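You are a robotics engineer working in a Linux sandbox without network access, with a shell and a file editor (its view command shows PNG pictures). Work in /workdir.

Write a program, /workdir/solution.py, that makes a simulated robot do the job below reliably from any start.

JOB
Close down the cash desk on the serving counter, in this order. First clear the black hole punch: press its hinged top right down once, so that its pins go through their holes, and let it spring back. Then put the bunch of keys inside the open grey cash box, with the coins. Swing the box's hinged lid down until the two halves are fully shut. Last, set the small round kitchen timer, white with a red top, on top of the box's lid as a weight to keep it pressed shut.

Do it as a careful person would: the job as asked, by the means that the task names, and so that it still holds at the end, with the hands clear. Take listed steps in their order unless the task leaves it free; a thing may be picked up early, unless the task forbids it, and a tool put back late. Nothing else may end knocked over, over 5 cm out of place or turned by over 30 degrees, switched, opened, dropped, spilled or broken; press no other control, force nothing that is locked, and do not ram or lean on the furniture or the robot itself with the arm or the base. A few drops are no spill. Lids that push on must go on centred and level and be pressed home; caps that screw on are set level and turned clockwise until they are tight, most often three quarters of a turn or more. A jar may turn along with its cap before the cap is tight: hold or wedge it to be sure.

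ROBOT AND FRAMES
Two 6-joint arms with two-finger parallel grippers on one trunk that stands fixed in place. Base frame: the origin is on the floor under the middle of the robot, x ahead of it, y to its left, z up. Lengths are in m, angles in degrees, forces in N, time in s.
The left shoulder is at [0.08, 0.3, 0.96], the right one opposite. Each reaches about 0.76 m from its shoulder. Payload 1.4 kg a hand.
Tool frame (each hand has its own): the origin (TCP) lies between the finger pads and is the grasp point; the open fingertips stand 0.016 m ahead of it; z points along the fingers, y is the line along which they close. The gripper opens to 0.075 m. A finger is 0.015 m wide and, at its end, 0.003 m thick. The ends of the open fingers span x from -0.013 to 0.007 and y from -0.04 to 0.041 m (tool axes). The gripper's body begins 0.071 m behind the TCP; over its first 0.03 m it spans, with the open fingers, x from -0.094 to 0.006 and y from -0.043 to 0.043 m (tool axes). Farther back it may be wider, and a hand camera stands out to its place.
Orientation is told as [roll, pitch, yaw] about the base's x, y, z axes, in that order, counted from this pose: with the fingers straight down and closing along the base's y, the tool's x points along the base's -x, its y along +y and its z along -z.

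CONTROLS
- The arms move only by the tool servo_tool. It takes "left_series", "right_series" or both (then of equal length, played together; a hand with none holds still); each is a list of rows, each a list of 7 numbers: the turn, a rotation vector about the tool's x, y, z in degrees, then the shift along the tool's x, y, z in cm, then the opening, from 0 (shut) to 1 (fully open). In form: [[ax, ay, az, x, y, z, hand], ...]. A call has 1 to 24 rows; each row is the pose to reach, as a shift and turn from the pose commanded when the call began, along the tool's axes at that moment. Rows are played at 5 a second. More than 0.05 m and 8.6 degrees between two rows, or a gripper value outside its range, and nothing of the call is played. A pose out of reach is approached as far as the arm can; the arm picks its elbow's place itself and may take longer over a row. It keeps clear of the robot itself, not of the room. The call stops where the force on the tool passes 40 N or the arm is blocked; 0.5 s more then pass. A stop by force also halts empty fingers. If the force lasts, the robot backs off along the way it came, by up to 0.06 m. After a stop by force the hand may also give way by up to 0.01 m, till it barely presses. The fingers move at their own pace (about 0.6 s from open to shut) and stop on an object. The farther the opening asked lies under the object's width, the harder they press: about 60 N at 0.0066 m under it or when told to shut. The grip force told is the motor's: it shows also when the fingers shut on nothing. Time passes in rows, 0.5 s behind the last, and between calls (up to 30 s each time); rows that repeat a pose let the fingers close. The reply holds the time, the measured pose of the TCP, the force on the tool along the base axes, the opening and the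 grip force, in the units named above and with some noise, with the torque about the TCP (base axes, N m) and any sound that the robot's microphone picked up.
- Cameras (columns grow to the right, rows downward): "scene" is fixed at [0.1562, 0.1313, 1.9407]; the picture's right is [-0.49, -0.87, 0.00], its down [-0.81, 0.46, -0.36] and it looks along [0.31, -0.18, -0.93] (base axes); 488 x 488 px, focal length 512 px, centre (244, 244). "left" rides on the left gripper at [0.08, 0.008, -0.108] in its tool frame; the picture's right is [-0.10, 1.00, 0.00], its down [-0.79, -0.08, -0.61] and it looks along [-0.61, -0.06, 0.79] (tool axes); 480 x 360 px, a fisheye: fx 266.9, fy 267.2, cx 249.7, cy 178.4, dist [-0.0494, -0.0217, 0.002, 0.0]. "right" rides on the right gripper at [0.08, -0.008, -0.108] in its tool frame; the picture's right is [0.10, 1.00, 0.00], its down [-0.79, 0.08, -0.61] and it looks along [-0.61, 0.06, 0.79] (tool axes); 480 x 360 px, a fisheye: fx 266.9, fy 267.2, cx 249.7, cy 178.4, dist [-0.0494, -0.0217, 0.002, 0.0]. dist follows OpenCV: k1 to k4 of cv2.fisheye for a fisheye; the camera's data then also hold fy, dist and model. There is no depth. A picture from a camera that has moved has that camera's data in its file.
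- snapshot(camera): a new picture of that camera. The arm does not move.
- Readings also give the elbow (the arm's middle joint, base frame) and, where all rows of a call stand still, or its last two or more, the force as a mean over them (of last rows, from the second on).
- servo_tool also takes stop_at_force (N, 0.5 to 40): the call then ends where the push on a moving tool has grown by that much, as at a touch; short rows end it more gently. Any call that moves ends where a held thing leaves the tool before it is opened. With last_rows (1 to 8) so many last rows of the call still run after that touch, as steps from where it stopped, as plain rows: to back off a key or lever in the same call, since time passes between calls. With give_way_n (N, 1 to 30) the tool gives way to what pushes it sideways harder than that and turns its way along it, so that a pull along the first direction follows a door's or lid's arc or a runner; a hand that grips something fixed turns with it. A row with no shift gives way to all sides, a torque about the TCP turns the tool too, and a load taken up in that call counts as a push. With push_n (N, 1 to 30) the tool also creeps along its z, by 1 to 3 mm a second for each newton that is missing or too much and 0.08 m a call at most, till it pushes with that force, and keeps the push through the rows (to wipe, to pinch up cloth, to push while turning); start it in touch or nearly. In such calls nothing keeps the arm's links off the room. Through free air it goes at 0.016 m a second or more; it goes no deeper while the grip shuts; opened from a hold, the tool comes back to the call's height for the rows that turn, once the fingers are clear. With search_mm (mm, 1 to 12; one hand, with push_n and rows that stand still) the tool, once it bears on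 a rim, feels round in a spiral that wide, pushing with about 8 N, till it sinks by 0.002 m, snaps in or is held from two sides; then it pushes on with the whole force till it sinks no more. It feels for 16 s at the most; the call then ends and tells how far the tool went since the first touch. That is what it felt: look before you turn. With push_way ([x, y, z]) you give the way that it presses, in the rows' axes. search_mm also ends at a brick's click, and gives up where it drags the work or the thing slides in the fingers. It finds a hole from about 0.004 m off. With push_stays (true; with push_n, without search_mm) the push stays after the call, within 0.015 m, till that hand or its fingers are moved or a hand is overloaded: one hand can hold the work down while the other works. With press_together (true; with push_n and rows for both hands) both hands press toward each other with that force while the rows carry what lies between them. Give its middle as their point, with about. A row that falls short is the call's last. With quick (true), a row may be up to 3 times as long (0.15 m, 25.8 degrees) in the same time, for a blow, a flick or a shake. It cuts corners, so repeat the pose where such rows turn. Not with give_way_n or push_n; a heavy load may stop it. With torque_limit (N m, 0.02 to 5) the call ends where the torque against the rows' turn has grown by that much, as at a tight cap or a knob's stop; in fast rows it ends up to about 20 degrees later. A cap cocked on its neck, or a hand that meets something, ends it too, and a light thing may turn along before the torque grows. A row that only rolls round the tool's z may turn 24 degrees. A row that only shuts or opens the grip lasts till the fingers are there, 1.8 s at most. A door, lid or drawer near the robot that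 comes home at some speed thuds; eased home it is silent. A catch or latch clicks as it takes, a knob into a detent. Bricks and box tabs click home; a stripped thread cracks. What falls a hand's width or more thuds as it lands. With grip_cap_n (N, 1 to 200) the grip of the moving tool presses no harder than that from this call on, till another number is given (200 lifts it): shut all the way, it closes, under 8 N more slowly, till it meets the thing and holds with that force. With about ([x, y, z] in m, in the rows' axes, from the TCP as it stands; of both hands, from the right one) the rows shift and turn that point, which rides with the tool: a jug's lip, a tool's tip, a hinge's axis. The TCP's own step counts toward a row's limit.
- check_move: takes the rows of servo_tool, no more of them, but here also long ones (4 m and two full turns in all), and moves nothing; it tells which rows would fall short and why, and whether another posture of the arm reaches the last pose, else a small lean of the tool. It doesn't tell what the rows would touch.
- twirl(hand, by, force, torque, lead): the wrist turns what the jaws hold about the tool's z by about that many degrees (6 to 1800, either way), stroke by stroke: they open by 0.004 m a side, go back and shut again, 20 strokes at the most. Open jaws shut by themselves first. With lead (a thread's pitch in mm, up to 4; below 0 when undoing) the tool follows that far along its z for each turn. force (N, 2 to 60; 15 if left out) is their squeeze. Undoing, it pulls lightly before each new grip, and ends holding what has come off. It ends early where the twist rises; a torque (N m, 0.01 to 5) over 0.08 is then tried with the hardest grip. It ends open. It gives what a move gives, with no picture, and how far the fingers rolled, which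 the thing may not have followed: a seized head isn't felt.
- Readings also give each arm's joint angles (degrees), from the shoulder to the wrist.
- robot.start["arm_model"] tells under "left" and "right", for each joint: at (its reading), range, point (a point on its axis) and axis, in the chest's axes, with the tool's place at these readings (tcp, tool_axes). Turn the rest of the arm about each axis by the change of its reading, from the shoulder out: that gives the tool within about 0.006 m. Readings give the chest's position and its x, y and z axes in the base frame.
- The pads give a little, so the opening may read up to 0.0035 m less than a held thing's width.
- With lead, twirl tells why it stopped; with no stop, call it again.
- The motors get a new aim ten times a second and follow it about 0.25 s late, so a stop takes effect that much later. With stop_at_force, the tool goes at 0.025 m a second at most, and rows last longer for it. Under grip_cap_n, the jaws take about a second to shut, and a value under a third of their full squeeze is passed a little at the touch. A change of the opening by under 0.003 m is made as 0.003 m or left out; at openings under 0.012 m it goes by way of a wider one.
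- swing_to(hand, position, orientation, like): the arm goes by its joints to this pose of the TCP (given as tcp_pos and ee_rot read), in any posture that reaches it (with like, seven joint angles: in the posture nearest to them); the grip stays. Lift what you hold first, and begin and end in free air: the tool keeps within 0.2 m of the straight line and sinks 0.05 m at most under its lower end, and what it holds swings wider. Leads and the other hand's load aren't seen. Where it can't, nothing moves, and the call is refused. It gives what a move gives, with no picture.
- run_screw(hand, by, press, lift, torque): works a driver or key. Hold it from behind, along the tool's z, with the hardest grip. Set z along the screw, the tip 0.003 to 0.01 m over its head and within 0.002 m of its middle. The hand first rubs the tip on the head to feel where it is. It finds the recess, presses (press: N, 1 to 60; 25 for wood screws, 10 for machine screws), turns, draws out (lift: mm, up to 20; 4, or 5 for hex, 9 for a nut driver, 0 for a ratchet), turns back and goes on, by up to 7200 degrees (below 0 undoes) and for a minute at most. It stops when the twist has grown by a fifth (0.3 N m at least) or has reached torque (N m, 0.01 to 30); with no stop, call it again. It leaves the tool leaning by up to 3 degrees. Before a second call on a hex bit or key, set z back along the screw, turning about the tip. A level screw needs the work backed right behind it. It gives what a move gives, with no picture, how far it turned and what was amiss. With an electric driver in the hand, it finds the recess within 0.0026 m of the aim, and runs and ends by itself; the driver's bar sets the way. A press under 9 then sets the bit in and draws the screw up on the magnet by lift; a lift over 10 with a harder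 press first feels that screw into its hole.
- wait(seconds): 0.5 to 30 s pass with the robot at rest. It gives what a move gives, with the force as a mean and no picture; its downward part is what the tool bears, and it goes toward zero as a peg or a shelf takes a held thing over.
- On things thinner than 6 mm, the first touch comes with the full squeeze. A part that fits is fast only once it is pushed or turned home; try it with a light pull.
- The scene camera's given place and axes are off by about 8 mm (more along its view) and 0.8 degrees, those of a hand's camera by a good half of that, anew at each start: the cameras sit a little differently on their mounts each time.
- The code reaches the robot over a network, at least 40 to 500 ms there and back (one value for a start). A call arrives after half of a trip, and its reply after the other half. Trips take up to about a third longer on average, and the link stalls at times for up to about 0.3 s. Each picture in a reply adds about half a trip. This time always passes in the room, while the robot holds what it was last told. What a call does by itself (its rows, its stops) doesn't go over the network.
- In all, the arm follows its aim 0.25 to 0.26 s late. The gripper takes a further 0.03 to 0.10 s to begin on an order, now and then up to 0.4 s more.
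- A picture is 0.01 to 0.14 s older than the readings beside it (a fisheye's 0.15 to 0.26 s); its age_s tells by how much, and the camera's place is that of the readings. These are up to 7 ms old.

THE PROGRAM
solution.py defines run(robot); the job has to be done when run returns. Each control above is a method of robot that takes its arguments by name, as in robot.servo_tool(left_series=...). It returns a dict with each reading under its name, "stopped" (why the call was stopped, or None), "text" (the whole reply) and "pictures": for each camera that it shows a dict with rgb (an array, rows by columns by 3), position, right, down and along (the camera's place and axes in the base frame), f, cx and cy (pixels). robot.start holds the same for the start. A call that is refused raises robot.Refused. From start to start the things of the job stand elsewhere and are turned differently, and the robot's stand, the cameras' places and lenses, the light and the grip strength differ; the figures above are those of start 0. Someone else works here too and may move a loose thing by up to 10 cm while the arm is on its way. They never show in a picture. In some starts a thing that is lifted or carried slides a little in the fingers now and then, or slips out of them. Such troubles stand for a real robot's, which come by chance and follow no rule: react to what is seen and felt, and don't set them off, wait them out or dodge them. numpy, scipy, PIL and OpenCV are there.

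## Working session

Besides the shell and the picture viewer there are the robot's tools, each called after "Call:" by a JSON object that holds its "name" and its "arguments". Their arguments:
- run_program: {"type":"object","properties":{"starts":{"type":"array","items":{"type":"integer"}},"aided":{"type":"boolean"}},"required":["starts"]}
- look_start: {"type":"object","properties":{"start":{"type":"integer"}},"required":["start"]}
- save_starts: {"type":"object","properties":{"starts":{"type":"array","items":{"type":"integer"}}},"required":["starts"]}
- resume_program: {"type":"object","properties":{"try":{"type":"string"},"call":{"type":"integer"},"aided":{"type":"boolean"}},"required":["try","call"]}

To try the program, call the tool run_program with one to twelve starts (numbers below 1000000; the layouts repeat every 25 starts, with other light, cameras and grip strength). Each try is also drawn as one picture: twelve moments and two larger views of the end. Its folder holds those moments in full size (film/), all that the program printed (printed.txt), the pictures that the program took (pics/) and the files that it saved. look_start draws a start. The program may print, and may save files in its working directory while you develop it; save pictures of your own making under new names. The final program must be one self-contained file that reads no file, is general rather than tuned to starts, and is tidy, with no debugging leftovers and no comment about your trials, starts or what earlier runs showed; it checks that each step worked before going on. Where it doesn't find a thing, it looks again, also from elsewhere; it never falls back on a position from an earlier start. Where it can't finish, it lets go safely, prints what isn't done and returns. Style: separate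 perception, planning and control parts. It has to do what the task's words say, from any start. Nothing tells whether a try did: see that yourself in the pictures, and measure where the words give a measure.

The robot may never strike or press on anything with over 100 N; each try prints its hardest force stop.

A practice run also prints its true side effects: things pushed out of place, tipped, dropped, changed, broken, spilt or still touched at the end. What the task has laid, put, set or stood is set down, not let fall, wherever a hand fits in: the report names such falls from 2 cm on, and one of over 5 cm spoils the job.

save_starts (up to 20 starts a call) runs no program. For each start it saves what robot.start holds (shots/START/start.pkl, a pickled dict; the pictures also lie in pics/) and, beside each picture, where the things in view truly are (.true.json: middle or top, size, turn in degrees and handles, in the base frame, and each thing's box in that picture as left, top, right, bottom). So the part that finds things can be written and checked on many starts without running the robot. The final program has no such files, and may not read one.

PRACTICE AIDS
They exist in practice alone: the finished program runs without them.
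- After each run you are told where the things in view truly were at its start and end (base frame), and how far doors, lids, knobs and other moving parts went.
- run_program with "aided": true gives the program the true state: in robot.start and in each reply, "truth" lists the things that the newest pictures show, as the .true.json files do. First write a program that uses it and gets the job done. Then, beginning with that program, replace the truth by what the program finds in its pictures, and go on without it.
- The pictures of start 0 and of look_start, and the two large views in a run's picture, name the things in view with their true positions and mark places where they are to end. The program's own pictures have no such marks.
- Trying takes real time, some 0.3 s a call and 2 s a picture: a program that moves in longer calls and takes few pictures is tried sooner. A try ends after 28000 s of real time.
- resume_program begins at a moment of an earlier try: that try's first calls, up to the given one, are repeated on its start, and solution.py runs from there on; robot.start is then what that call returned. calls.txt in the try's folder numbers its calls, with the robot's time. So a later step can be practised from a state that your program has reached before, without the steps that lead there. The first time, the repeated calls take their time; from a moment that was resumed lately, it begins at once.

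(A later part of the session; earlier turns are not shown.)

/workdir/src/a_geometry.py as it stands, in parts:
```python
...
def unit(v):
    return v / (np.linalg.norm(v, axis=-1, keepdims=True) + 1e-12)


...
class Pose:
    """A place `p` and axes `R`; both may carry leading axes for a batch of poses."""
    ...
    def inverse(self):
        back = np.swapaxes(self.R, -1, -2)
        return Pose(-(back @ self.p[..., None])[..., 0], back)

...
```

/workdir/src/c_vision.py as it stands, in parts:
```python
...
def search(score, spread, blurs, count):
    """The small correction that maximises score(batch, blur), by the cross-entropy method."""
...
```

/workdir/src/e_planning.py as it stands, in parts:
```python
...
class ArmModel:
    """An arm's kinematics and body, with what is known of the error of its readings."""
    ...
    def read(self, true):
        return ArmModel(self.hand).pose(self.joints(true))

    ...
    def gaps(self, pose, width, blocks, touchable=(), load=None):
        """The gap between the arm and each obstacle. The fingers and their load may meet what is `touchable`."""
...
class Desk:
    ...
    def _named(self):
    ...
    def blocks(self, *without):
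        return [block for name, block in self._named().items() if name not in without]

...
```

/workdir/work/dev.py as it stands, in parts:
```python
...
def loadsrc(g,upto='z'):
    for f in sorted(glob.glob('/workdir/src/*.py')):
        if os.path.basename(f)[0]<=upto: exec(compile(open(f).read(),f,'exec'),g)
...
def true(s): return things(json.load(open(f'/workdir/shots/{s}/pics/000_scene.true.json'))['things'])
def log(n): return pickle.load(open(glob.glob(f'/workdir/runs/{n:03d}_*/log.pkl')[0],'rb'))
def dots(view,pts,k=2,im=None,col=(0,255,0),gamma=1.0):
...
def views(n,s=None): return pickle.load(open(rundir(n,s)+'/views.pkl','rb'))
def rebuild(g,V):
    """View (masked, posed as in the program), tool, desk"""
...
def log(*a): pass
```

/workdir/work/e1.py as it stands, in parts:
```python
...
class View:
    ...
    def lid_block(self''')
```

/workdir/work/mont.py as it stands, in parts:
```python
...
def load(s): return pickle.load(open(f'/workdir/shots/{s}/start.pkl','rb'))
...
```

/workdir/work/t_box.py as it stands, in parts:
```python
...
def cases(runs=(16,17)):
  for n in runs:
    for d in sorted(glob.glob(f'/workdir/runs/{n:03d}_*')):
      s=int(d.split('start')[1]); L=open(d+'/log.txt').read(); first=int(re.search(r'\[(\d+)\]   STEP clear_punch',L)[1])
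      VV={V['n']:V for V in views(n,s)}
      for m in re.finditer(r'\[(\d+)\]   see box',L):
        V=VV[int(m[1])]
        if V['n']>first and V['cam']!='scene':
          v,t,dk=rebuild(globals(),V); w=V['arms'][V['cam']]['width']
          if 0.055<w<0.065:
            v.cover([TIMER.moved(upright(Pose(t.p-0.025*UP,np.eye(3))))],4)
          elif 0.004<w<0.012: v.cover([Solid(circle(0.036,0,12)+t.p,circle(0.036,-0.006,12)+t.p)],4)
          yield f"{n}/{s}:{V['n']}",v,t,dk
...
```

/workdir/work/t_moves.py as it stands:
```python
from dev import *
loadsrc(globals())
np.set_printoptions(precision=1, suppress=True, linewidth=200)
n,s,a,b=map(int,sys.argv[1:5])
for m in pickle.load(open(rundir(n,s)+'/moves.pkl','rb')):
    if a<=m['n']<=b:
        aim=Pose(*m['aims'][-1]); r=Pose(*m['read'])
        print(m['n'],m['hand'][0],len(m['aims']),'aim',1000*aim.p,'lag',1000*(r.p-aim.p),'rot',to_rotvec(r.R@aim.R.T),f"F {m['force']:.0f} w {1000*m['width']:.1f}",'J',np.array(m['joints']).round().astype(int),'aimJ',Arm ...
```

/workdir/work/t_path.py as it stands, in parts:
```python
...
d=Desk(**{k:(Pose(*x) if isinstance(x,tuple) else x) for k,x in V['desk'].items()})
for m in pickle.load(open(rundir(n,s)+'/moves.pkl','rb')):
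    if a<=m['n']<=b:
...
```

Call:
{"name": "run_program", "arguments": {"starts": [111,112,113,117,118,120,121,123,124]}}

```text
start 111: the program ran to its end; ended at 311 s after 163 calls; force stops 0; side effects: none; picture: runs/018_start111/film.png
truly, at the start (base frame, m): hole punch lever middle [0.56, 0.26, 0.938], turned to -0.0 degrees (shut 0.0, open 16.0); bunch of keys middle [0.583, -0.342, 0.883], turned 108.0 degrees; cash box top [0.571, -0.087, 0.884], turned 61.0 degrees; cash box lid middle [0.457, -0.025, 1.014], turned to 105.0 degrees (shut 0.0, open 105.0); kitchen timer middle [0.541, 0.139, 0.897], turned 137.0 degrees; hole punch middle [0.57, 0.26, 0.899], turned -90.0 degrees; coin middle [0.517, -0.145, 0.885], turned 5.0 degrees; coin middle [0.563, -0.166, 0.885], turned 165.0 degrees; dial middle [0.541, 0.139, 0.928], turned to 0.0 degrees (shut 0.0, open 355.0); coin middle [0.538, -0.099, 0.885], turned -35.0 degrees; coin middle [0.583, -0.12, 0.885], turned 125.0 degrees; cash box middle [0.571, -0.087, 0.906], turned 61.0 degrees; coin middle [0.559, -0.054, 0.885], turned -75.0 degrees; coin middle [0.604, -0.075, 0.885], turned 85.0 degrees; card reader cancel key middle [0.69, -0.411, 0.905], slid to -0.0 (shut 0.0, open 0.002); card reader enter key middle [0.685, -0.443, 0.905], slid to -0.0 (shut 0.0, open 0.002)
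truly, at the end (base frame, m): hole punch lever middle [0.56, 0.26, 0.938], turned to -0.0 degrees (shut 0.0, open 16.0); cash box lid middle [0.573, -0.088, 0.956], turned to -0.0 degrees (shut 0.0, open 105.0); kitchen timer middle [0.603, -0.119, 0.98], turned 76.0 degrees; hole punch middle [0.57, 0.26, 0.899], turned -90.0 degrees
truly, parts that move: hole punch lever turns from 0 (shut) to 16 (open) degrees: -0 at the start, -0 to 16 on the way, -0 at the end; cash box lid turns from 0 (shut) to 105 (open) degrees: 105 at the start, -0 to 105 on the way, -0 at the end; dial turns from 0 (shut) to 355 (open) degrees: 0 at the start, 0 to 0.1 on the way, 0.1 at the end; card reader cancel key slides from 0 (shut) to 2 (open) mm: -0 at the start, -0 to -0 on the way, -0 at the end; card reader enter key slides from 0 (shut) to 2 (open) mm: -0 at the start, -0 to -0 on the way, -0 at the end; card reader five key slides from 0 (shut) to 2 (open) mm: -0 at the start, -0 to -0 on the way, -0 at the end; coffee machine switch turns from -7 (shut) to 7 (open) degrees: -7 at the start, -7 to -7 on the way, -7 at the end; butter lid turns from 0 (shut) to 95 (open) degrees: -0 at the start, -0 to -0 on the way, -0 at the end
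[42] heard: thud
[114] heard: click
The cash desk is closed down.

start 112: the program ran to its end; ended at 351 s after 163 calls; force stops 0; side effects: none; picture: runs/018_start112/film.png
truly, at the start (base frame, m): hole punch lever middle [0.51, 0.16, 0.938], turned to -0.0 degrees (shut 0.0, open 16.0); bunch of keys middle [0.455, -0.395, 0.883], turned -58.0 degrees; cash box top [0.531, -0.164, 0.884], turned 43.0 degrees; cash box lid middle [0.442, -0.069, 1.014], turned to 105.0 degrees (shut 0.0, open 105.0); kitchen timer middle [0.454, 0.052, 0.897], turned 91.0 degrees; coin middle [0.462, -0.202, 0.885], turned -13.0 degrees; coin middle [0.498, -0.236, 0.885], turned 147.0 degrees; coin middle [0.496, -0.165, 0.885], turned -53.0 degrees; coin middle [0.532, -0.199, 0.885], turned 107.0 degrees; hole punch middle [0.52, 0.16, 0.899], turned -90.0 degrees; cash box middle [0.531, -0.164, 0.906], turned 43.0 degrees; coin middle [0.53, -0.129, 0.885], turned -93.0 degrees; dial middle [0.454, 0.052, 0.928], turned to 0.0 degrees (shut 0.0, open 355.0); coin middle [0.566, -0.163, 0.885], turned 67.0 degrees; coin middle [0.564, -0.092, 0.885], turned -133.0 degrees; coin middle [0.6, -0.126, 0.885], turned 27.0 degrees
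truly, at the end (base frame, m): hole punch lever middle [0.51, 0.16, 0.938], turned to -0.0 degrees (shut 0.0, open 16.0); cash box lid middle [0.533, -0.166, 0.956], turned to -0.0 degrees (shut 0.0, open 105.0); kitchen timer middle [0.562, -0.195, 0.98], turned 13.0 degrees; desk bell middle [0.57, 0.52, 0.911], turned 90.0 degrees; dial middle [0.562, -0.195, 1.01], turned to 0.0 degrees (shut 0.0, open 355.0); hole punch middle [0.52, 0.16, 0.899], turned -90.0 degrees; cash box middle [0.531, -0.164, 0.906], turned 43.0 degrees; card reader cancel key middle [0.64, -0.511, 0.905], slid to -0.0 (shut 0.0, open 0.002); card reader enter key middle [0.635, -0.543, 0.905], slid to -0.0 (shut 0.0, open 0.002)
truly, parts that move: hole punch lever turns from 0 (shut) to 16 (open) degrees: -0 at the start, -0 to 16 on the way, -0 at the end; cash box lid turns from 0 (shut) to 105 (open) degrees: 105 at the start, -0 to 105 on the way, -0 at the end; dial turns from 0 (shut) to 355 (open) degrees: 0 at the start, 0 to 0 on the way, 0 at the end; card reader cancel key slides from 0 (shut) to 2 (open) mm: -0 at the start, -0 to -0 on the way, -0 at the end; card reader enter key slides from 0 (shut) to 2 (open) mm: -0 at the start, -0 to -0 on the way, -0 at the end; butter lid turns from 0 (shut) to 95 (open) degrees: -0 at the start, -0 to -0 on the way, -0 at the end; coffee machine switch turns from -7 (shut) to 7 (open) degrees: -7 at the start, -7 to -7 on the way, -7 at the end; card reader five key slides from 0 (shut) to 2 (open) mm: -0 at the start, -0 to -0 on the way, -0 at the end
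[42] heard: thud
[114] heard: click
The cash desk is closed down.

start 113: the program ran to its end; ended at 330 s after 161 calls; force stops 0; side effects: none; picture: runs/018_start113/film.png
truly, at the start (base frame, m): hole punch lever middle [0.51, 0.21, 0.938], turned to -0.0 degrees (shut 0.0, open 16.0); bunch of keys middle [0.473, -0.435, 0.883], turned -48.0 degrees; cash box top [0.503, -0.127, 0.884], turned -86.0 degrees; cash box lid middle [0.633, -0.118, 1.014], turned to 105.0 degrees (shut 0.0, open 105.0); kitchen timer middle [0.479, 0.083, 0.897], turned 117.0 degrees; coin middle [0.489, -0.205, 0.885], turned -102.0 degrees; coin middle [0.482, -0.155, 0.885], turned -62.0 degrees; hole punch middle [0.52, 0.21, 0.899], turned -90.0 degrees; coin middle [0.538, -0.198, 0.885], turned 98.0 degrees; coin middle [0.475, -0.106, 0.885], turned -22.0 degrees; cash box middle [0.503, -0.127, 0.906], turned -86.0 degrees; coin middle [0.531, -0.148, 0.885], turned 138.0 degrees; dial middle [0.479, 0.083, 0.928], turned to 0.0 degrees (shut 0.0, open 355.0); coin middle [0.468, -0.056, 0.885], turned 18.0 degrees; coin middle [0.524, -0.099, 0.885], turned 178.0 degrees; coin middle [0.517, -0.049, 0.885], turned -142.0 degrees
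truly, at the end (base frame, m): hole punch lever middle [0.51, 0.21, 0.938], turned to -0.0 degrees (shut 0.0, open 16.0); bunch of keys middle [0.494, -0.123, 0.888], turned -24.0 degrees; cash box top [0.503, -0.127, 0.884], turned -86.0 degrees; cash box lid middle [0.5, -0.127, 0.956], turned to -0.0 degrees (shut 0.0, open 105.0); kitchen timer middle [0.458, -0.125, 0.98], turned 101.0 degrees; coin middle [0.488, -0.204, 0.885], turned -102.0 degrees; dial middle [0.458, -0.125, 1.01], turned to 0.0 degrees (shut 0.0, open 355.0); hole punch middle [0.52, 0.21, 0.899], turned -90.0 degrees; desk bell middle [0.57, 0.57, 0.911], turned 90.0 degrees; coin middle [0.481, -0.155, 0.885], turned -62.0 degrees; coin middle [0.538, -0.197, 0.885], turned 98.0 degrees; cash box middle [0.503, -0.127, 0.906], turned -86.0 degrees; coin middle [0.474, -0.105, 0.885], turned -22.0 degrees; card reader enter key middle [0.635, -0.493, 0.905], slid to -0.0 (shut 0.0, open 0.002); card reader cancel key middle [0.64, -0.461, 0.905], slid to -0.0 (shut 0.0, open 0.002); coin middle [0.531, -0.148, 0.885], turned 138.0 degrees
truly, parts that move: hole punch lever turns from 0 (shut) to 16 (open) degrees: -0 at the start, -0 to 16 on the way, -0 at the end; cash box lid turns from 0 (shut) to 105 (open) degrees: 105 at the start, -0 to 105 on the way, -0 at the end; dial turns from 0 (shut) to 355 (open) degrees: 0 at the start, 0 to 0 on the way, 0 at the end; card reader cancel key slides from 0 (shut) to 2 (open) mm: -0 at the start, -0 to -0 on the way, -0 at the end; card reader enter key slides from 0 (shut) to 2 (open) mm: -0 at the start, -0 to -0 on the way, -0 at the end; coffee machine switch turns from -7 (shut) to 7 (open) degrees: -7 at the start, -7 to -7 on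 the way, -7 at the end; butter lid turns from 0 (shut) to 95 (open) degrees: -0 at the start, -0 to -0 on the way, -0 at the end; card reader five key slides from 0 (shut) to 2 (open) mm: -0 at the start, -0 to -0 on the way, -0 at the end
[39] heard: thud
[115] heard: click
The cash desk is closed down.

start 117: the program ran to its end; ended at 364 s after 166 calls; force stops 0; side effects: none; picture: runs/018_start117/film.png
truly, at the start (base frame, m): hole punch lever middle [0.51, 0.21, 0.938], turned to -0.0 degrees (shut 0.0, open 16.0); bunch of keys middle [0.538, -0.296, 0.883], turned -13.0 degrees; cash box top [0.546, -0.12, 0.884], turned 4.0 degrees; cash box lid middle [0.537, 0.01, 1.014], turned to 105.0 degrees (shut 0.0, open 105.0); kitchen timer middle [0.533, 0.079, 0.897], turned 108.0 degrees; coin middle [0.475, -0.155, 0.885], turned 108.0 degrees; hole punch middle [0.52, 0.21, 0.899], turned -90.0 degrees; coin middle [0.468, -0.106, 0.885], turned -52.0 degrees; coin middle [0.525, -0.148, 0.885], turned 68.0 degrees; coin middle [0.518, -0.099, 0.885], turned -92.0 degrees; cash box middle [0.546, -0.12, 0.906], turned 4.0 degrees; coin middle [0.574, -0.141, 0.885], turned 28.0 degrees; dial middle [0.533, 0.079, 0.928], turned to 0.0 degrees (shut 0.0, open 355.0); coin middle [0.567, -0.092, 0.885], turned -132.0 degrees; coin middle [0.624, -0.134, 0.885], turned -12.0 degrees; guest pager middle [0.67, 0.3, 0.89], turned -90.0 degrees
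truly, at the end (base frame, m): hole punch lever middle [0.51, 0.21, 0.938], turned to -0.0 degrees (shut 0.0, open 16.0); cash box lid middle [0.546, -0.122, 0.956], turned to -0.0 degrees (shut 0.0, open 105.0); kitchen timer middle [0.554, -0.167, 0.98], turned 149.0 degrees; hole punch middle [0.52, 0.21, 0.899], turned -90.0 degrees; desk bell middle [0.57, 0.57, 0.911], turned 90.0 degrees; dial middle [0.554, -0.167, 1.01], turned to 0.0 degrees (shut 0.0, open 355.0)
truly, parts that move: hole punch lever turns from 0 (shut) to 16 (open) degrees: -0 at the start, -0 to 16 on the way, -0 at the end; cash box lid turns from 0 (shut) to 105 (open) degrees: 105 at the start, -0 to 105 on the way, -0 at the end; dial turns from 0 (shut) to 355 (open) degrees: 0 at the start, 0 to 0 on the way, 0 at the end; card reader cancel key slides from 0 (shut) to 2 (open) mm: -0 at the start, -0 to -0 on the way, -0 at the end; card reader enter key slides from 0 (shut) to 2 (open) mm: -0 at the start, -0 to -0 on the way, -0 at the end; pager one key slides from 0 (shut) to 4 (open) mm: -0 at the start, -0 to -0 on the way, -0 at the end; pager two key slides from 0 (shut) to 4 (open) mm: -0 at the start, -0 to -0 on the way, -0 at the end; coffee machine switch turns from -7 (shut) to 7 (open) degrees: -7 at the start, -7 to -7 on the way, -7 at the end
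[39] heard: thud
stow_keys: the keys have moved
[117] heard: click
The cash desk is closed down.

start 118: the program ran to its end; ended at 270 s after 141 calls; force stops 0; side effects: none; picture: runs/018_start118/film.png
truly, at the start (base frame, m): hole punch lever middle [0.51, 0.21, 0.938], turned to -0.0 degrees (shut 0.0, open 16.0); bunch of keys middle [0.502, -0.339, 0.883], turned 26.0 degrees; cash box top [0.531, -0.128, 0.884], turned 10.0 degrees; cash box lid middle [0.508, 0.0, 1.014], turned to 105.0 degrees (shut 0.0, open 105.0); kitchen timer middle [0.569, 0.08, 0.897], turned 168.0 degrees; coin middle [0.464, -0.17, 0.885], turned 114.0 degrees; coin middle [0.452, -0.122, 0.885], turned -46.0 degrees; hole punch middle [0.52, 0.21, 0.899], turned -90.0 degrees; coin middle [0.513, -0.158, 0.885], turned 74.0 degrees; coin middle [0.501, -0.11, 0.885], turned -86.0 degrees; cash box middle [0.531, -0.128, 0.906], turned 10.0 degrees; coin middle [0.561, -0.146, 0.885], turned 34.0 degrees; coin middle [0.549, -0.098, 0.885], turned -126.0 degrees; coin middle [0.61, -0.134, 0.885], turned -6.0 degrees; dial middle [0.569, 0.08, 0.928], turned to 0.0 degrees (shut 0.0, open 355.0); coin middle [0.598, -0.086, 0.885], turned -166.0 degrees
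truly, at the end (base frame, m): hole punch lever middle [0.51, 0.21, 0.938], turned to -0.0 degrees (shut 0.0, open 16.0); cash box lid middle [0.531, -0.13, 0.956], turned to -0.0 degrees (shut 0.0, open 105.0); kitchen timer middle [0.544, -0.171, 0.98], turned -148.0 degrees; hole punch middle [0.52, 0.21, 0.899], turned -90.0 degrees; desk bell middle [0.57, 0.57, 0.911], turned 90.0 degrees; dial middle [0.544, -0.171, 1.01], turned to 0.0 degrees (shut 0.0, open 355.0); card reader enter key middle [0.635, -0.493, 0.905], slid to -0.0 (shut 0.0, open 0.002); card reader cancel key middle [0.64, -0.461, 0.905], slid to -0.0 (shut 0.0, open 0.002); cash box middle [0.531, -0.128, 0.906], turned 10.0 degrees
truly, parts that move: hole punch lever turns from 0 (shut) to 16 (open) degrees: -0 at the start, -0 to 16 on the way, -0 at the end; cash box lid turns from 0 (shut) to 105 (open) degrees: 105 at the start, -0 to 105 on the way, -0 at the end; dial turns from 0 (shut) to 355 (open) degrees: 0 at the start, 0 to 0.1 on the way, 0 at the end; card reader cancel key slides from 0 (shut) to 2 (open) mm: -0 at the start, -0 to -0 on the way, -0 at the end; card reader enter key slides from 0 (shut) to 2 (open) mm: -0 at the start, -0 to -0 on the way, -0 at the end; coffee machine switch turns from -7 (shut) to 7 (open) degrees: -7 at the start, -7 to -7 on the way, -7 at the end; card reader five key slides from 0 (shut) to 2 (open) mm: -0 at the start, -0 to -0 on the way, -0 at the end; butter lid turns from 0 (shut) to 95 (open) degrees: -0 at the start, -0 to -0 on the way, -0 at the end
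[37] heard: thud
swing_lid: the right hand met something on its way
[101] heard: click
The cash desk is closed down.

start 120: the program ran to its end; ended at 311 s after 159 calls; force stops 0; side effects: none; picture: runs/018_start120/film.png
truly, at the start (base frame, m): hole punch lever middle [0.46, 0.16, 0.938], turned to -0.0 degrees (shut 0.0, open 16.0); bunch of keys middle [0.477, -0.47, 0.883], turned -156.0 degrees; cash box top [0.465, -0.163, 0.884], turned -137.0 degrees; cash box lid middle [0.554, -0.258, 1.014], turned to 105.0 degrees (shut 0.0, open 105.0); kitchen timer middle [0.483, 0.04, 0.897], turned 12.0 degrees; coin middle [0.432, -0.235, 0.885], turned 47.0 degrees; coin middle [0.395, -0.201, 0.885], turned -153.0 degrees; hole punch middle [0.47, 0.16, 0.899], turned -90.0 degrees; coin middle [0.466, -0.198, 0.885], turned 87.0 degrees; coin middle [0.43, -0.164, 0.885], turned -113.0 degrees; cash box middle [0.465, -0.163, 0.906], turned -137.0 degrees; coin middle [0.5, -0.162, 0.885], turned 127.0 degrees; coin middle [0.464, -0.128, 0.885], turned -73.0 degrees; desk bell middle [0.52, 0.52, 0.911], turned 90.0 degrees; dial middle [0.483, 0.04, 0.928], turned to 0.0 degrees (shut 0.0, open 355.0); guest pager middle [0.62, 0.25, 0.89], turned -90.0 degrees
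truly, at the end (base frame, m): hole punch lever middle [0.46, 0.16, 0.938], turned to -0.0 degrees (shut 0.0, open 16.0); bunch of keys middle [0.448, -0.189, 0.888], turned 162.0 degrees; cash box lid middle [0.428, -0.174, 0.956], turned to -0.0 degrees (shut 0.0, open 105.0); kitchen timer middle [0.391, -0.143, 0.98], turned -53.0 degrees; coin middle [0.402, -0.251, 0.885], turned 52.0 degrees; dial middle [0.391, -0.143, 1.01], turned to 0.1 degrees (shut 0.0, open 355.0); desk bell middle [0.52, 0.52, 0.911], turned 90.0 degrees; coin middle [0.436, -0.209, 0.885], turned 91.0 degrees; cash box middle [0.43, -0.176, 0.906], turned -133.0 degrees; coin middle [0.478, -0.2, 0.885], turned 132.0 degrees; hole punch middle [0.47, 0.16, 0.899], turned -90.0 degrees; card reader cancel key middle [0.59, -0.511, 0.905], slid to -0.0 (shut 0.0, open 0.002); card reader enter key middle [0.585, -0.543, 0.905], slid to -0.0 (shut 0.0, open 0.002); card reader five key middle [0.619, -0.533, 0.911], slid to -0.0 (shut 0.0, open 0.002); coin middle [0.513, -0.129, 0.885], turned 169.0 degrees; guest pager middle [0.62, 0.25, 0.89], turned -90.0 degrees
truly, parts that move: hole punch lever turns from 0 (shut) to 16 (open) degrees: -0 at the start, -0 to 16 on the way, -0 at the end; cash box lid turns from 0 (shut) to 105 (open) degrees: 105 at the start, -0 to 105 on the way, -0 at the end; dial turns from 0 (shut) to 355 (open) degrees: 0 at the start, 0 to 0.1 on the way, 0.1 at the end; card reader cancel key slides from 0 (shut) to 2 (open) mm: -0 at the start, -0 to -0 on the way, -0 at the end; card reader enter key slides from 0 (shut) to 2 (open) mm: -0 at the start, -0 to -0 on the way, -0 at the end; pager one key slides from 0 (shut) to 4 (open) mm: -0 at the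 start, -0 to -0 on the way, -0 at the end; pager four key slides from 0 (shut) to 4 (open) mm: -0 at the start, -0 to -0 on the way, -0 at the end; pager three key slides from 0 (shut) to 4 (open) mm: -0 at the start, -0 to -0 on the way, -0 at the end
[38] heard: thud
[113] heard: click
The cash desk is closed down.

start 121: the program ran to its end; ended at 361 s after 172 calls; force stops 0; side effects: none; picture: runs/018_start121/film.png
truly, at the start (base frame, m): hole punch lever middle [0.56, 0.26, 0.938], turned to -0.0 degrees (shut 0.0, open 16.0); bunch of keys middle [0.502, -0.221, 0.883], turned -58.0 degrees; cash box top [0.568, -0.035, 0.884], turned 8.0 degrees; cash box lid middle [0.549, 0.094, 1.014], turned to 105.0 degrees (shut 0.0, open 105.0); kitchen timer middle [0.543, 0.127, 0.897], turned -57.0 degrees; hole punch middle [0.57, 0.26, 0.899], turned -90.0 degrees; dial middle [0.543, 0.127, 0.928], turned to 0.0 degrees (shut 0.0, open 355.0); coin middle [0.5, -0.076, 0.885], turned 113.0 degrees; coin middle [0.549, -0.065, 0.885], turned 72.0 degrees; coin middle [0.489, -0.027, 0.885], turned -48.0 degrees; cash box middle [0.568, -0.035, 0.906], turned 8.0 degrees; coin middle [0.538, -0.016, 0.885], turned -88.0 degrees; coin middle [0.598, -0.054, 0.885], turned 32.0 degrees; card reader cancel key middle [0.69, -0.411, 0.905], slid to -0.0 (shut 0.0, open 0.002); guest pager middle [0.72, 0.35, 0.89], turned -90.0 degrees; guest pager middle [0.72, 0.21, 0.89], turned -90.0 degrees
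truly, at the end (base frame, m): hole punch lever middle [0.56, 0.26, 0.938], turned to -0.0 degrees (shut 0.0, open 16.0); cash box lid middle [0.568, -0.037, 0.956], turned to -0.0 degrees (shut 0.0, open 105.0); kitchen timer middle [0.531, 0.003, 0.98], turned -102.0 degrees; hole punch middle [0.571, 0.26, 0.899], turned -90.0 degrees
truly, parts that move: hole punch lever turns from 0 (shut) to 16 (open) degrees: -0 at the start, -0 to 16 on the way, -0 at the end; cash box lid turns from 0 (shut) to 105 (open) degrees: 105 at the start, -0 to 105 on the way, -0 at the end; dial turns from 0 (shut) to 355 (open) degrees: 0 at the start, 0 to 0 on the way, 0 at the end; card reader cancel key slides from 0 (shut) to 2 (open) mm: -0 at the start, -0 to -0 on the way, -0 at the end; card reader five key slides from 0 (shut) to 2 (open) mm: -0 at the start, -0 to -0 on the way, -0 at the end; coffee machine switch turns from -7 (shut) to 7 (open) degrees: -7 at the start, -7 to -7 on the way, -7 at the end; butter lid turns from 0 (shut) to 95 (open) degrees: -0 at the start, -0 to -0 on the way, -0 at the end; card reader enter key slides from 0 (shut) to 2 (open) mm: -0 at the start, -0 to -0 on the way, -0 at the end
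[45] heard: thud
[123] heard: click
The cash desk is closed down.

start 123: the program ran to its end; ended at 323 s after 156 calls; force stops 0; side effects: none; picture: runs/018_start123/film.png
truly, at the start (base frame, m): hole punch lever middle [0.51, 0.21, 0.938], turned to -0.0 degrees (shut 0.0, open 16.0); bunch of keys middle [0.479, -0.424, 0.883], turned -80.0 degrees; cash box top [0.529, -0.113, 0.884], turned 17.0 degrees; cash box lid middle [0.49, 0.011, 1.014], turned to 105.0 degrees (shut 0.0, open 105.0); kitchen timer middle [0.54, 0.099, 0.897], turned 85.0 degrees; coin middle [0.468, -0.164, 0.885], turned 121.0 degrees; coin middle [0.45, -0.117, 0.885], turned -39.0 degrees; hole punch middle [0.52, 0.21, 0.899], turned -90.0 degrees; coin middle [0.515, -0.145, 0.885], turned 81.0 degrees; coin middle [0.497, -0.099, 0.885], turned -79.0 degrees; cash box middle [0.529, -0.113, 0.906], turned 17.0 degrees; coin middle [0.561, -0.127, 0.885], turned 41.0 degrees; dial middle [0.54, 0.099, 0.928], turned to 0.0 degrees (shut 0.0, open 355.0); coin middle [0.543, -0.081, 0.885], turned -119.0 degrees; coin middle [0.608, -0.109, 0.885], turned 1.0 degrees; guest pager middle [0.67, 0.3, 0.89], turned -90.0 degrees
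truly, at the end (base frame, m): hole punch lever middle [0.51, 0.21, 0.938], turned to -0.0 degrees (shut 0.0, open 16.0); cash box lid middle [0.53, -0.115, 0.956], turned to -0.0 degrees (shut 0.0, open 105.0); kitchen timer middle [0.542, -0.154, 0.98], turned 8.0 degrees; hole punch middle [0.52, 0.21, 0.899], turned -90.0 degrees; desk bell middle [0.57, 0.57, 0.911], turned 90.0 degrees; dial middle [0.542, -0.154, 1.01], turned to 0.0 degrees (shut 0.0, open 355.0); card reader enter key middle [0.635, -0.493, 0.905], slid to -0.0 (shut 0.0, open 0.002); card reader cancel key middle [0.64, -0.461, 0.905], slid to -0.0 (shut 0.0, open 0.002)
truly, parts that move: hole punch lever turns from 0 (shut) to 16 (open) degrees: -0 at the start, -0 to 16 on the way, -0 at the end; cash box lid turns from 0 (shut) to 105 (open) degrees: 105 at the start, -0 to 105 on the way, -0 at the end; dial turns from 0 (shut) to 355 (open) degrees: 0 at the start, 0 to 0 on the way, 0 at the end; card reader cancel key slides from 0 (shut) to 2 (open) mm: -0 at the start, -0 to -0 on the way, -0 at the end; card reader enter key slides from 0 (shut) to 2 (open) mm: -0 at the start, -0 to -0 on the way, -0 at the end; coffee machine switch turns from -7 (shut) to 7 (open) degrees: -7 at the start, -7 to -7 on the way, -7 at the end; card reader five key slides from 0 (shut) to 2 (open) mm: -0 at the start, -0 to -0 on the way, -0 at the end; butter lid turns from 0 (shut) to 95 (open) degrees: -0 at the start, -0 to -0 on the way, -0 at the end
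[41] heard: thud
[110] heard: click
The cash desk is closed down.

start 124: the program ran to its end; ended at 305 s after 168 calls; force stops 0; side effects: none; picture: runs/018_start124/film.png
truly, at the start (base frame, m): hole punch lever middle [0.56, 0.21, 0.938], turned to -0.0 degrees (shut 0.0, open 16.0); bunch of keys middle [0.589, -0.308, 0.883], turned -31.0 degrees; cash box top [0.572, -0.12, 0.884], turned 21.0 degrees; cash box lid middle [0.526, 0.002, 1.014], turned to 105.0 degrees (shut 0.0, open 105.0); kitchen timer middle [0.487, 0.08, 0.897], turned 170.0 degrees; coin middle [0.514, -0.174, 0.885], turned 125.0 degrees; coin middle [0.493, -0.128, 0.885], turned -35.0 degrees; hole punch middle [0.57, 0.21, 0.899], turned -90.0 degrees; coin middle [0.56, -0.153, 0.885], turned 85.0 degrees; coin middle [0.539, -0.108, 0.885], turned -75.0 degrees; dial middle [0.487, 0.08, 0.928], turned to 0.0 degrees (shut 0.0, open 355.0); cash box middle [0.572, -0.12, 0.906], turned 21.0 degrees; coin middle [0.605, -0.132, 0.885], turned 45.0 degrees; coin middle [0.584, -0.087, 0.885], turned -115.0 degrees; coin middle [0.651, -0.112, 0.885], turned 4.0 degrees; guest pager middle [0.72, 0.3, 0.89], turned -90.0 degrees
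truly, at the end (base frame, m): hole punch lever middle [0.56, 0.21, 0.938], turned to -0.0 degrees (shut 0.0, open 16.0); cash box lid middle [0.573, -0.122, 0.956], turned to -0.0 degrees (shut 0.0, open 105.0); kitchen timer middle [0.587, -0.157, 0.98], turned 93.0 degrees; hole punch middle [0.57, 0.21, 0.899], turned -90.0 degrees; desk bell middle [0.62, 0.57, 0.911], turned 90.0 degrees; dial middle [0.587, -0.157, 1.01], turned to 0.0 degrees (shut 0.0, open 355.0)
truly, parts that move: hole punch lever turns from 0 (shut) to 16 (open) degrees: -0 at the start, -0 to 16 on the way, -0 at the end; cash box lid turns from 0 (shut) to 105 (open) degrees: 105 at the start, -0 to 105 on the way, -0 at the end; dial turns from 0 (shut) to 355 (open) degrees: 0 at the start, 0 to 0 on the way, 0 at the end; card reader cancel key slides from 0 (shut) to 2 (open) mm: -0 at the start, -0 to -0 on the way, -0 at the end; card reader enter key slides from 0 (shut) to 2 (open) mm: -0 at the start, -0 to -0 on the way, -0 at the end; coffee machine switch turns from -7 (shut) to 7 (open) degrees: -7 at the start, -7 to -7 on the way, -7 at the end; butter lid turns from 0 (shut) to 95 (open) degrees: -0 at the start, -0 to -0 on the way, -0 at the end; pager one key slides from 0 (shut) to 4 (open) mm: -0 at the start, -0 to -0 on the way, -0 at the end
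[47] heard: thud
[119] heard: click
The cash desk is closed down.
```

```bash
cd /workdir && cp solution.py work/keep_018.py; sed -n '/STEP stow_keys/,/STEP latch/p' runs/018_start120/log.txt | grep -v sink | cut -c1-140; echo; sed -n '/STEP swing_lid/,/STEP latch/p' runs/018_start118/log.txt | cut -c1-140; cd work; python3 t_moves.py 18 118 96 102
```

```text
[41]   STEP stow_keys
[41]   plan keys right cost 0.7 [-23.4  40.   68.6  65.8   9.9  82. ]
[46]   see keys [ 476.5 -465.2  880.3] -152.1 match 0.41 share 1.00
[48]   see keys [ 476.5 -464.3  879.2] -153.7 match 0.44 share 0.96
[57]   grip 0.0074
[64]   see box [ 465.6 -157.9  879.5] -137.0 match 0.59 share 0.47
[73]   release 0.0074 [ 1.2  0.3 -1.9]
[77]   see keys [ 460.4 -154.4  887.4] -177.9 match 0.47 share 1.00
[77]   STEP swing_lid
[77]   plan box right cost 4.8 [-27.7 -38.3 159.3  18.6  80.8 109.2]
[81]   see box [ 467.2 -157.5  879.7] -137.1 match 0.43 share 0.52
[87]    lid 0 [ 2.  -3.5 -1.1] [ 5.2 -8.6 -2.9] 6.992 
[88]    lid 1 [ 1.  -0.3  3.4] [ 4.6 -7.   0.5] 5.254 
[89]    lid 2 [-0.   1.5  3.5] [ 3.4 -4.3  3.3] 4.336 
[90]    lid 3 [-0.7  1.3 -0.6] [ 1.7 -2.   1.7] 1.772 
[93]    lid 4 [-1.7  1.9 -1.6] [-2.2  2.2 -1.7] 1.449 
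[95]    lid 5 [-1.8  2.6  4.7] [-4.6  6.7  6.2] 4.805 
[98]    lid 6 [ 1.  -2.  -4.9] [-2.5  3.4 -7.2] 3.489 
[99]    lid 7 [ 0.9 -3.5 -2. ] [-2.3  0.8 -9.2] 4.593 
[100]    lid 8 [ 1.5 -2.9  0.8] [-1.9 -0.6 -9.5] 2.135 
[102]    lid 9 [-1.3  1.7  0.1] [-4.4  3.3 -8.5] 3.116 
[104]    lid 10 [-0.9  0.4 -0.6] [-5.8  4.7 -8.2] 2.064 
[105]    lid 11 [ 1.3 -2.3 -1.4] [ -5.1   3.2 -11.3] 3.356 
[110]    lid 12 [ 1.7 -2.5 -0.8] [  2.6  -8.8 -13.9] 1.7 
[112]    lid 13 [0.1 1.1 0.6] [ 6.9 -6.3 -2.4] 8.031 
[113] heard: click
[117]   see box [ 428.7 -171.9  881.8] -132.6 match 0.49 share 1.00
[117]   lid 0
[117]   see timer [482.9  45.6 880. ] -0.0 match 0.73 share 1.00
[117]   see punch [471.1 166.6 880. ] -0.5 match 0.45 share 1.00
[117]   STEP latch_lid

[80]   STEP swing_lid
[80]   plan box right cost 3.8 [-12.2  29.7  74.   61.9  55.6   3.7]
[83]   see box [ 527.6 -125.2  881.7] 9.3 match 0.52 share 0.74
[88]    lid 0 [ 0.5  6.  -0.4] [ 0.7  6.8 -3.7] 4.615 
[89]    lid 1 [0.3 4.7 2.2] [ 1.7  8.3 -0.9] 7.399 
[90]    lid 2 [0.6 0.6 2.6] [3.1 5.7 1.7] 5.891 
[91]    lid 3 [-1.6  0.2 -1. ] [ 2.4  3.6 -0.2] 5.644 
[93]    lid 4 [-1.8 -1.  -0.4] [-0.   0.3 -2.6] 5.945 
[95]    lid 5 [-1.   0.2  2.9] [-1.1  0.9  4.3] 9.592 
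[96]    lid 6 [-0.5  1.1  5.8] [-1.3  1.1  9.2] 3.976 
[100]   TROUBLE the right hand met something on its way
[101] heard: click
[103]   see box [ 525.2 -129.1  883. ] 9.5 match 0.53 share 1.00
[103]   lid 0
[103]   see timer [567.5  80.5 880. ] -0.0 match 0.72 share 1.00
[103]   see punch [520.5 211.9 880. ] -0.9 match 0.45 share 1.00
[103]   STEP latch_lid
96 r 2 aim [ 475.7 -117.  1093.9] lag [-1.3  1.1  9.2] rot [ 0.9 -1.  -0. ] F 4 w 75.0 J [15 12  0 75 47 70 21] aimJ [ 15  12  76  47  20 -21]
97 r 3 aim [ 477.8 -127.6 1079.7] lag [-1.1  6.9 20.5] rot [ 3.  -2.1  1.2] F 8 w 75.0 J [13 12  0 78 45 67 20] aimJ [ 13  12  79  46  21 -19]
98 r 2 aim [ 477.8 -133.9 1068.1] lag [-1.2 12.5 31.1] rot [ 4.9 -3.5  1.9] F 8 w 75.0 J [13 11  0 78 44 67 20] aimJ [ 13  12  80  46  19 -18]
99 r 2 aim [ 478.  -139.7 1057.5] lag [-1.2 16.  40.5] rot [ 6.3 -4.8  2.7] F 9 w 75.0 J [13 11  0 78 44 67 19] aimJ [ 13  13  81  47  17 -18]
100 r 5 aim [ 462.3 -152.6 1085.5] lag [13.6  0.2  9.3] rot [ 1.2 -3.4 -1. ] F 2 w 75.0 J [11 11  0 77 49 72 17] aimJ [ 12  11  77  53  18 -17]
102 r 28 aim [ 236.  -432.3 1031.5] lag [ 3.8 -0.2  1.2] rot [ 0.2 -0.5  0.1] F 4 w 75.0 J [-36 -17   0 107  72  87 -17] aimJ [-36 -18 107  72   3  18]
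```

View /workdir/runs/018_start120/film.png

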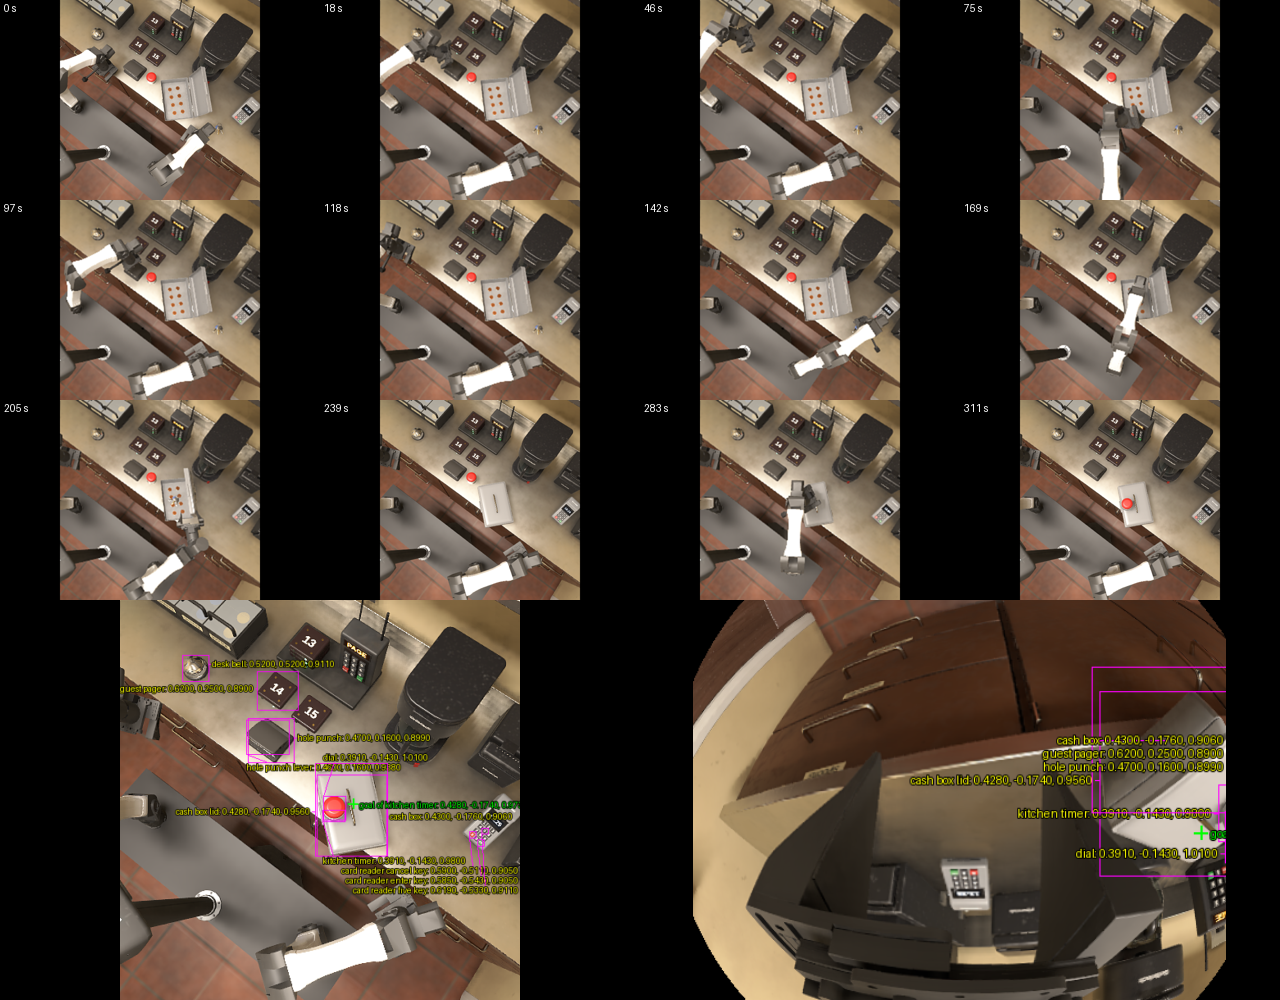

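```bash
cd /workdir/work && cat > t_k.py <<'E'
from dev import *
import re
loadsrc(globals())
np.set_printoptions(precision=1, suppress=True, linewidth=200)
for n in (17,18):
  for d in sorted(glob.glob(f'/workdir/runs/{n:03d}_*')):
    s=int(d.split('start')[1]); L=open(d+'/log.txt').read(); VV={V['n']:V for V in views(n,s)}
    M=pickle.load(open(d+'/moves.pkl','rb'))
    part=L[L.index('STEP swing_lid'):L.index('STEP latch_lid')]
    part=part[part.rindex('plan box'):]
    c=int(re.search(r'\[(\d+)\]   see box',part)[1]); v,t,dk=rebuild(globals(),VV[c]); a=VV[c]['arms'][VV[c]['cam']]
    arm=ArmModel(VV[c]['cam'],a['err']); arm.base=a['base']
    lids=re.findall(r'\[(\d+)\]    lid (\d+) \[.*?\] \[(.*?)\]',part)
    after=np.array(re.findall(r'see box \[(.*?)\]',part)[-1].split(),float)
    k=-3 if n==17 else -2
    if 'TROUBLE' in part: k=-1
    P=[arm.true(Pose(*[m for m in M if m['n']<=int(l[0])][-1]['read'])) for l in (lids[k],lids[min(k+1,-1)])]
    T=dk.box.inverse()@P[0]; w=unit((P[1].p-P[0].p)@dk.box.R)
    y=T.R[:,1]*np.sign(T.R[2,1])
    print(n,s,len(lids),'T' if 'TROUBLE' in part else ' ','tcp',1000*T.p,'z',100*T.R[:,2],'up-normal',100*y,'out',100*w,'slope %.0f'%np.degrees(np.arctan2(-(y@w),y[2])),'lagz',lids[k][2].split()[-1],'moved',(after-1000*dk.box.p)[:2])
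    if s==118:
      for m in M:
        if 95<=m['n']<=99:
          p=arm.true(Pose(*m['read'])); T=dk.box.inverse()@p
          print('   ',1000*T.p,dict(zip(dk._named(),(1000*arm.gaps(p,0.075,dk.blocks())).round())), [ (a,int(1000*arm.gaps(p,0.075,[],[dk.lid_block(a)])[0]),int(1000*arm.gaps(p,0.075,[dk.lid_block(a)])[0])) for a in range(25,75,5)])
E
OMP_NUM_THREADS=1 python3 t_k.py
```

```text
17 1 16   tcp [101.7 -49.3 108.5] z [-92.9   8.4 -36. ] up-normal [-32.3  28.7  90.2] out [99.3  3.7 11.1] slope 13 lagz -15.7 moved [-3.8  1.8]
17 10 16   tcp [100.6 -49.3 110. ] z [-84.3 -40.7 -35.2] up-normal [-49.   30.9  81.5] out [99.7 -6.3  3.3] slope 31 lagz -12. moved [0.3 1. ]
17 14 16   tcp [ 96.5 -51.5 109.8] z [-89.2 -28.8 -34.8] up-normal [-39.7  13.2  90.8] out [96.3 -0.  27. ] slope 9 lagz -25.9 moved [1.5 0.5]
17 15 8 T tcp [116.1  23.7 188.1] z [-96.3 -24.5 -11.3] up-normal [-25.3  67.1  69.6] out [0. 0. 0.] slope -0 lagz 2. moved [-0.2 -1.2]
17 19 16   tcp [104.1 -21.9 106.3] z [-89.9 -25.1 -35.8] up-normal [-40.   14.5  90.5] out [99.8 -4.3  5.6] slope 21 lagz -29.1 moved [-1.6  5.5]
17 2 16   tcp [111.3 -21.6 115. ] z [-95.3 -26.9 -13.7] up-normal [-20.1  22.8  95.3] out [99.9  0.3 -4.5] slope 14 lagz -22.1 moved [-0.5  1.5]
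17 22 16   tcp [-105.5  -53.7  115.5] z [ 65.9  74.1 -13.3] up-normal [ 7.  11.5 99.1] out [-99.2   4.2  11.9] slope -3 lagz -23. moved [ 0.6 -3.6]
17 4 16   tcp [119.5 -26.5 112.3] z [-85.4  50.3 -13.6] up-normal [ 2.5 30.  95.4] out [ 97.4  -3.3 -22.3] slope 12 lagz -8.7 moved [-7.7 -9.1]
18 111 14   tcp [-108.5  -48.   117.4] z [ 96.7 -23.8  -9. ] up-normal [19.3 45.4 87. ] out [-99.9  -2.8  -2.1] slope 14 lagz -14.9 moved [-0.   0.9]
18 112 14   tcp [-105.9  -47.4  108.8] z [ 93.8  -3.2 -34.6] up-normal [34.3 24.  90.8] out [-97.2  -4.4  23.2] slope 8 lagz -16.3 moved [-0.2 -0.4]
18 113 14   tcp [-103.3  -47.8  114.2] z [ 94.1  31.7 -11.8] up-normal [11.4  3.4 99.3] out [-99.3  -3.6  11.2] slope 0 lagz -20.5 moved [-1.   2.2]
18 117 14   tcp [-91.2 -57.2 113.9] z [ 34.5  76.9 -53.9] up-normal [-1.6 57.9 81.5] out [ -0.4 -99.8   5.7] slope 33 lagz -6.3 moved [-2.7 -0.6]
18 118 7 T tcp [-54.8  19.8 210.6] z [ 58.6  41.9 -69.3] up-normal [-1.1 86.  51.1] out [0. 0. 0.] slope -0 lagz 9.2 moved [-1.3 -0.7]
    [-55.4  25.8 211.9] {'counter': np.float64(178.0), 'back': np.float64(175.0), 'robot': np.float64(131.0), 'walls': np.float64(142.0), 'lid': np.float64(60.0), 'handle': np.float64(86.0), 'punch': np.float64(270.0), 'timer': np.float64(219.0)} [(25, 87, 45), (30, 74, 33), (35, 62, 21), (40, 53, 9), (45, 48, -3), (50, 46, -14), (55, 48, -3), (60, 49, 10), (65, 50, 19), (70, 51, 5)]
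    [-54.8  19.8 210.6] {'counter': np.float64(177.0), 'back': np.float64(172.0), 'robot': np.float64(134.0), 'walls': np.float64(141.0), 'lid': np.float64(65.0), 'handle': np.float64(89.0), 'punch': np.float64(274.0), 'timer': np.float64(221.0)} [(25, 84, 41), (30, 71, 29), (35, 61, 17), (40, 53, 4), (45, 48, -8), (50, 49, -10), (55, 49, 1), (60, 51, 16), (65, 52, 13), (70, 54, 0)]
    [-53.3  14.9 207.9] {'counter': np.float64(173.0), 'back': np.float64(169.0), 'robot': np.float64(137.0), 'walls': np.float64(138.0), 'lid': np.float64(70.0), 'handle': np.float64(90.0), 'punch': np.float64(278.0), 'timer': np.float64(222.0)} [(25, 78, 37), (30, 66, 25), (35, 57, 12), (40, 50, 0), (45, 47, -13), (50, 49, -6), (55, 49, 6), (60, 51, 21), (65, 51, 7), (70, 55, -4)]
    [-53.5  14.2 206.7] {'counter': np.float64(172.0), 'back': np.float64(170.0), 'robot': np.float64(137.0), 'walls': np.float64(137.0), 'lid': np.float64(70.0), 'handle': np.float64(90.0), 'punch': np.float64(278.0), 'timer': np.float64(222.0)} [(25, 77, 35), (30, 65, 23), (35, 56, 11), (40, 49, -1), (45, 47, -15), (50, 48, -5), (55, 48, 8), (60, 50, 20), (65, 50, 6), (70, 54, -5)]
    [-53.7  12.  205.6] {'counter': np.float64(171.0), 'back': np.float64(170.0), 'robot': np.float64(137.0), 'walls': np.float64(135.0), 'lid': np.float64(72.0), 'handle': np.float64(90.0), 'punch': np.float64(279.0), 'timer': np.float64(222.0)} [(25, 76, 34), (30, 65, 21), (35, 55, 8), (40, 49, -4), (45, 47, -14), (50, 47, -2), (55, 48, 10), (60, 50, 18), (65, 51, 4), (70, 54, -8)]
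18 120 14   tcp [112.4 -48.  110.8] z [-97.1 -19.9 -12.9] up-normal [-20.9  46.   86.3] out [ 99.2 -11.6   3.9] slope 15 lagz -13.9 moved [-36.4 -11.7]
18 121 14   tcp [-89.6 -58.7 106.8] z [ 62.3  57.8 -52.7] up-normal [19.9 53.5 82.1] out [ -1.6 -99.3  11.4] slope 28 lagz -16.1 moved [ 0.4 -0.8]
18 123 14   tcp [-97.  -55.1 114.8] z [ 48.6  68.8 -53.8] up-normal [11.1 56.3 81.9] out [  7.9 -99.6   4.8] slope 32 lagz -3.6 moved [-0.9 -0.1]
18 124 14   tcp [-95.6 -52.3 110. ] z [ 54.9  64.2 -53.5] up-normal [15.  55.4 81.9] out [  6.8 -99.   12.4] slope 28 lagz -4.1 moved [-1.6  0.5]
```

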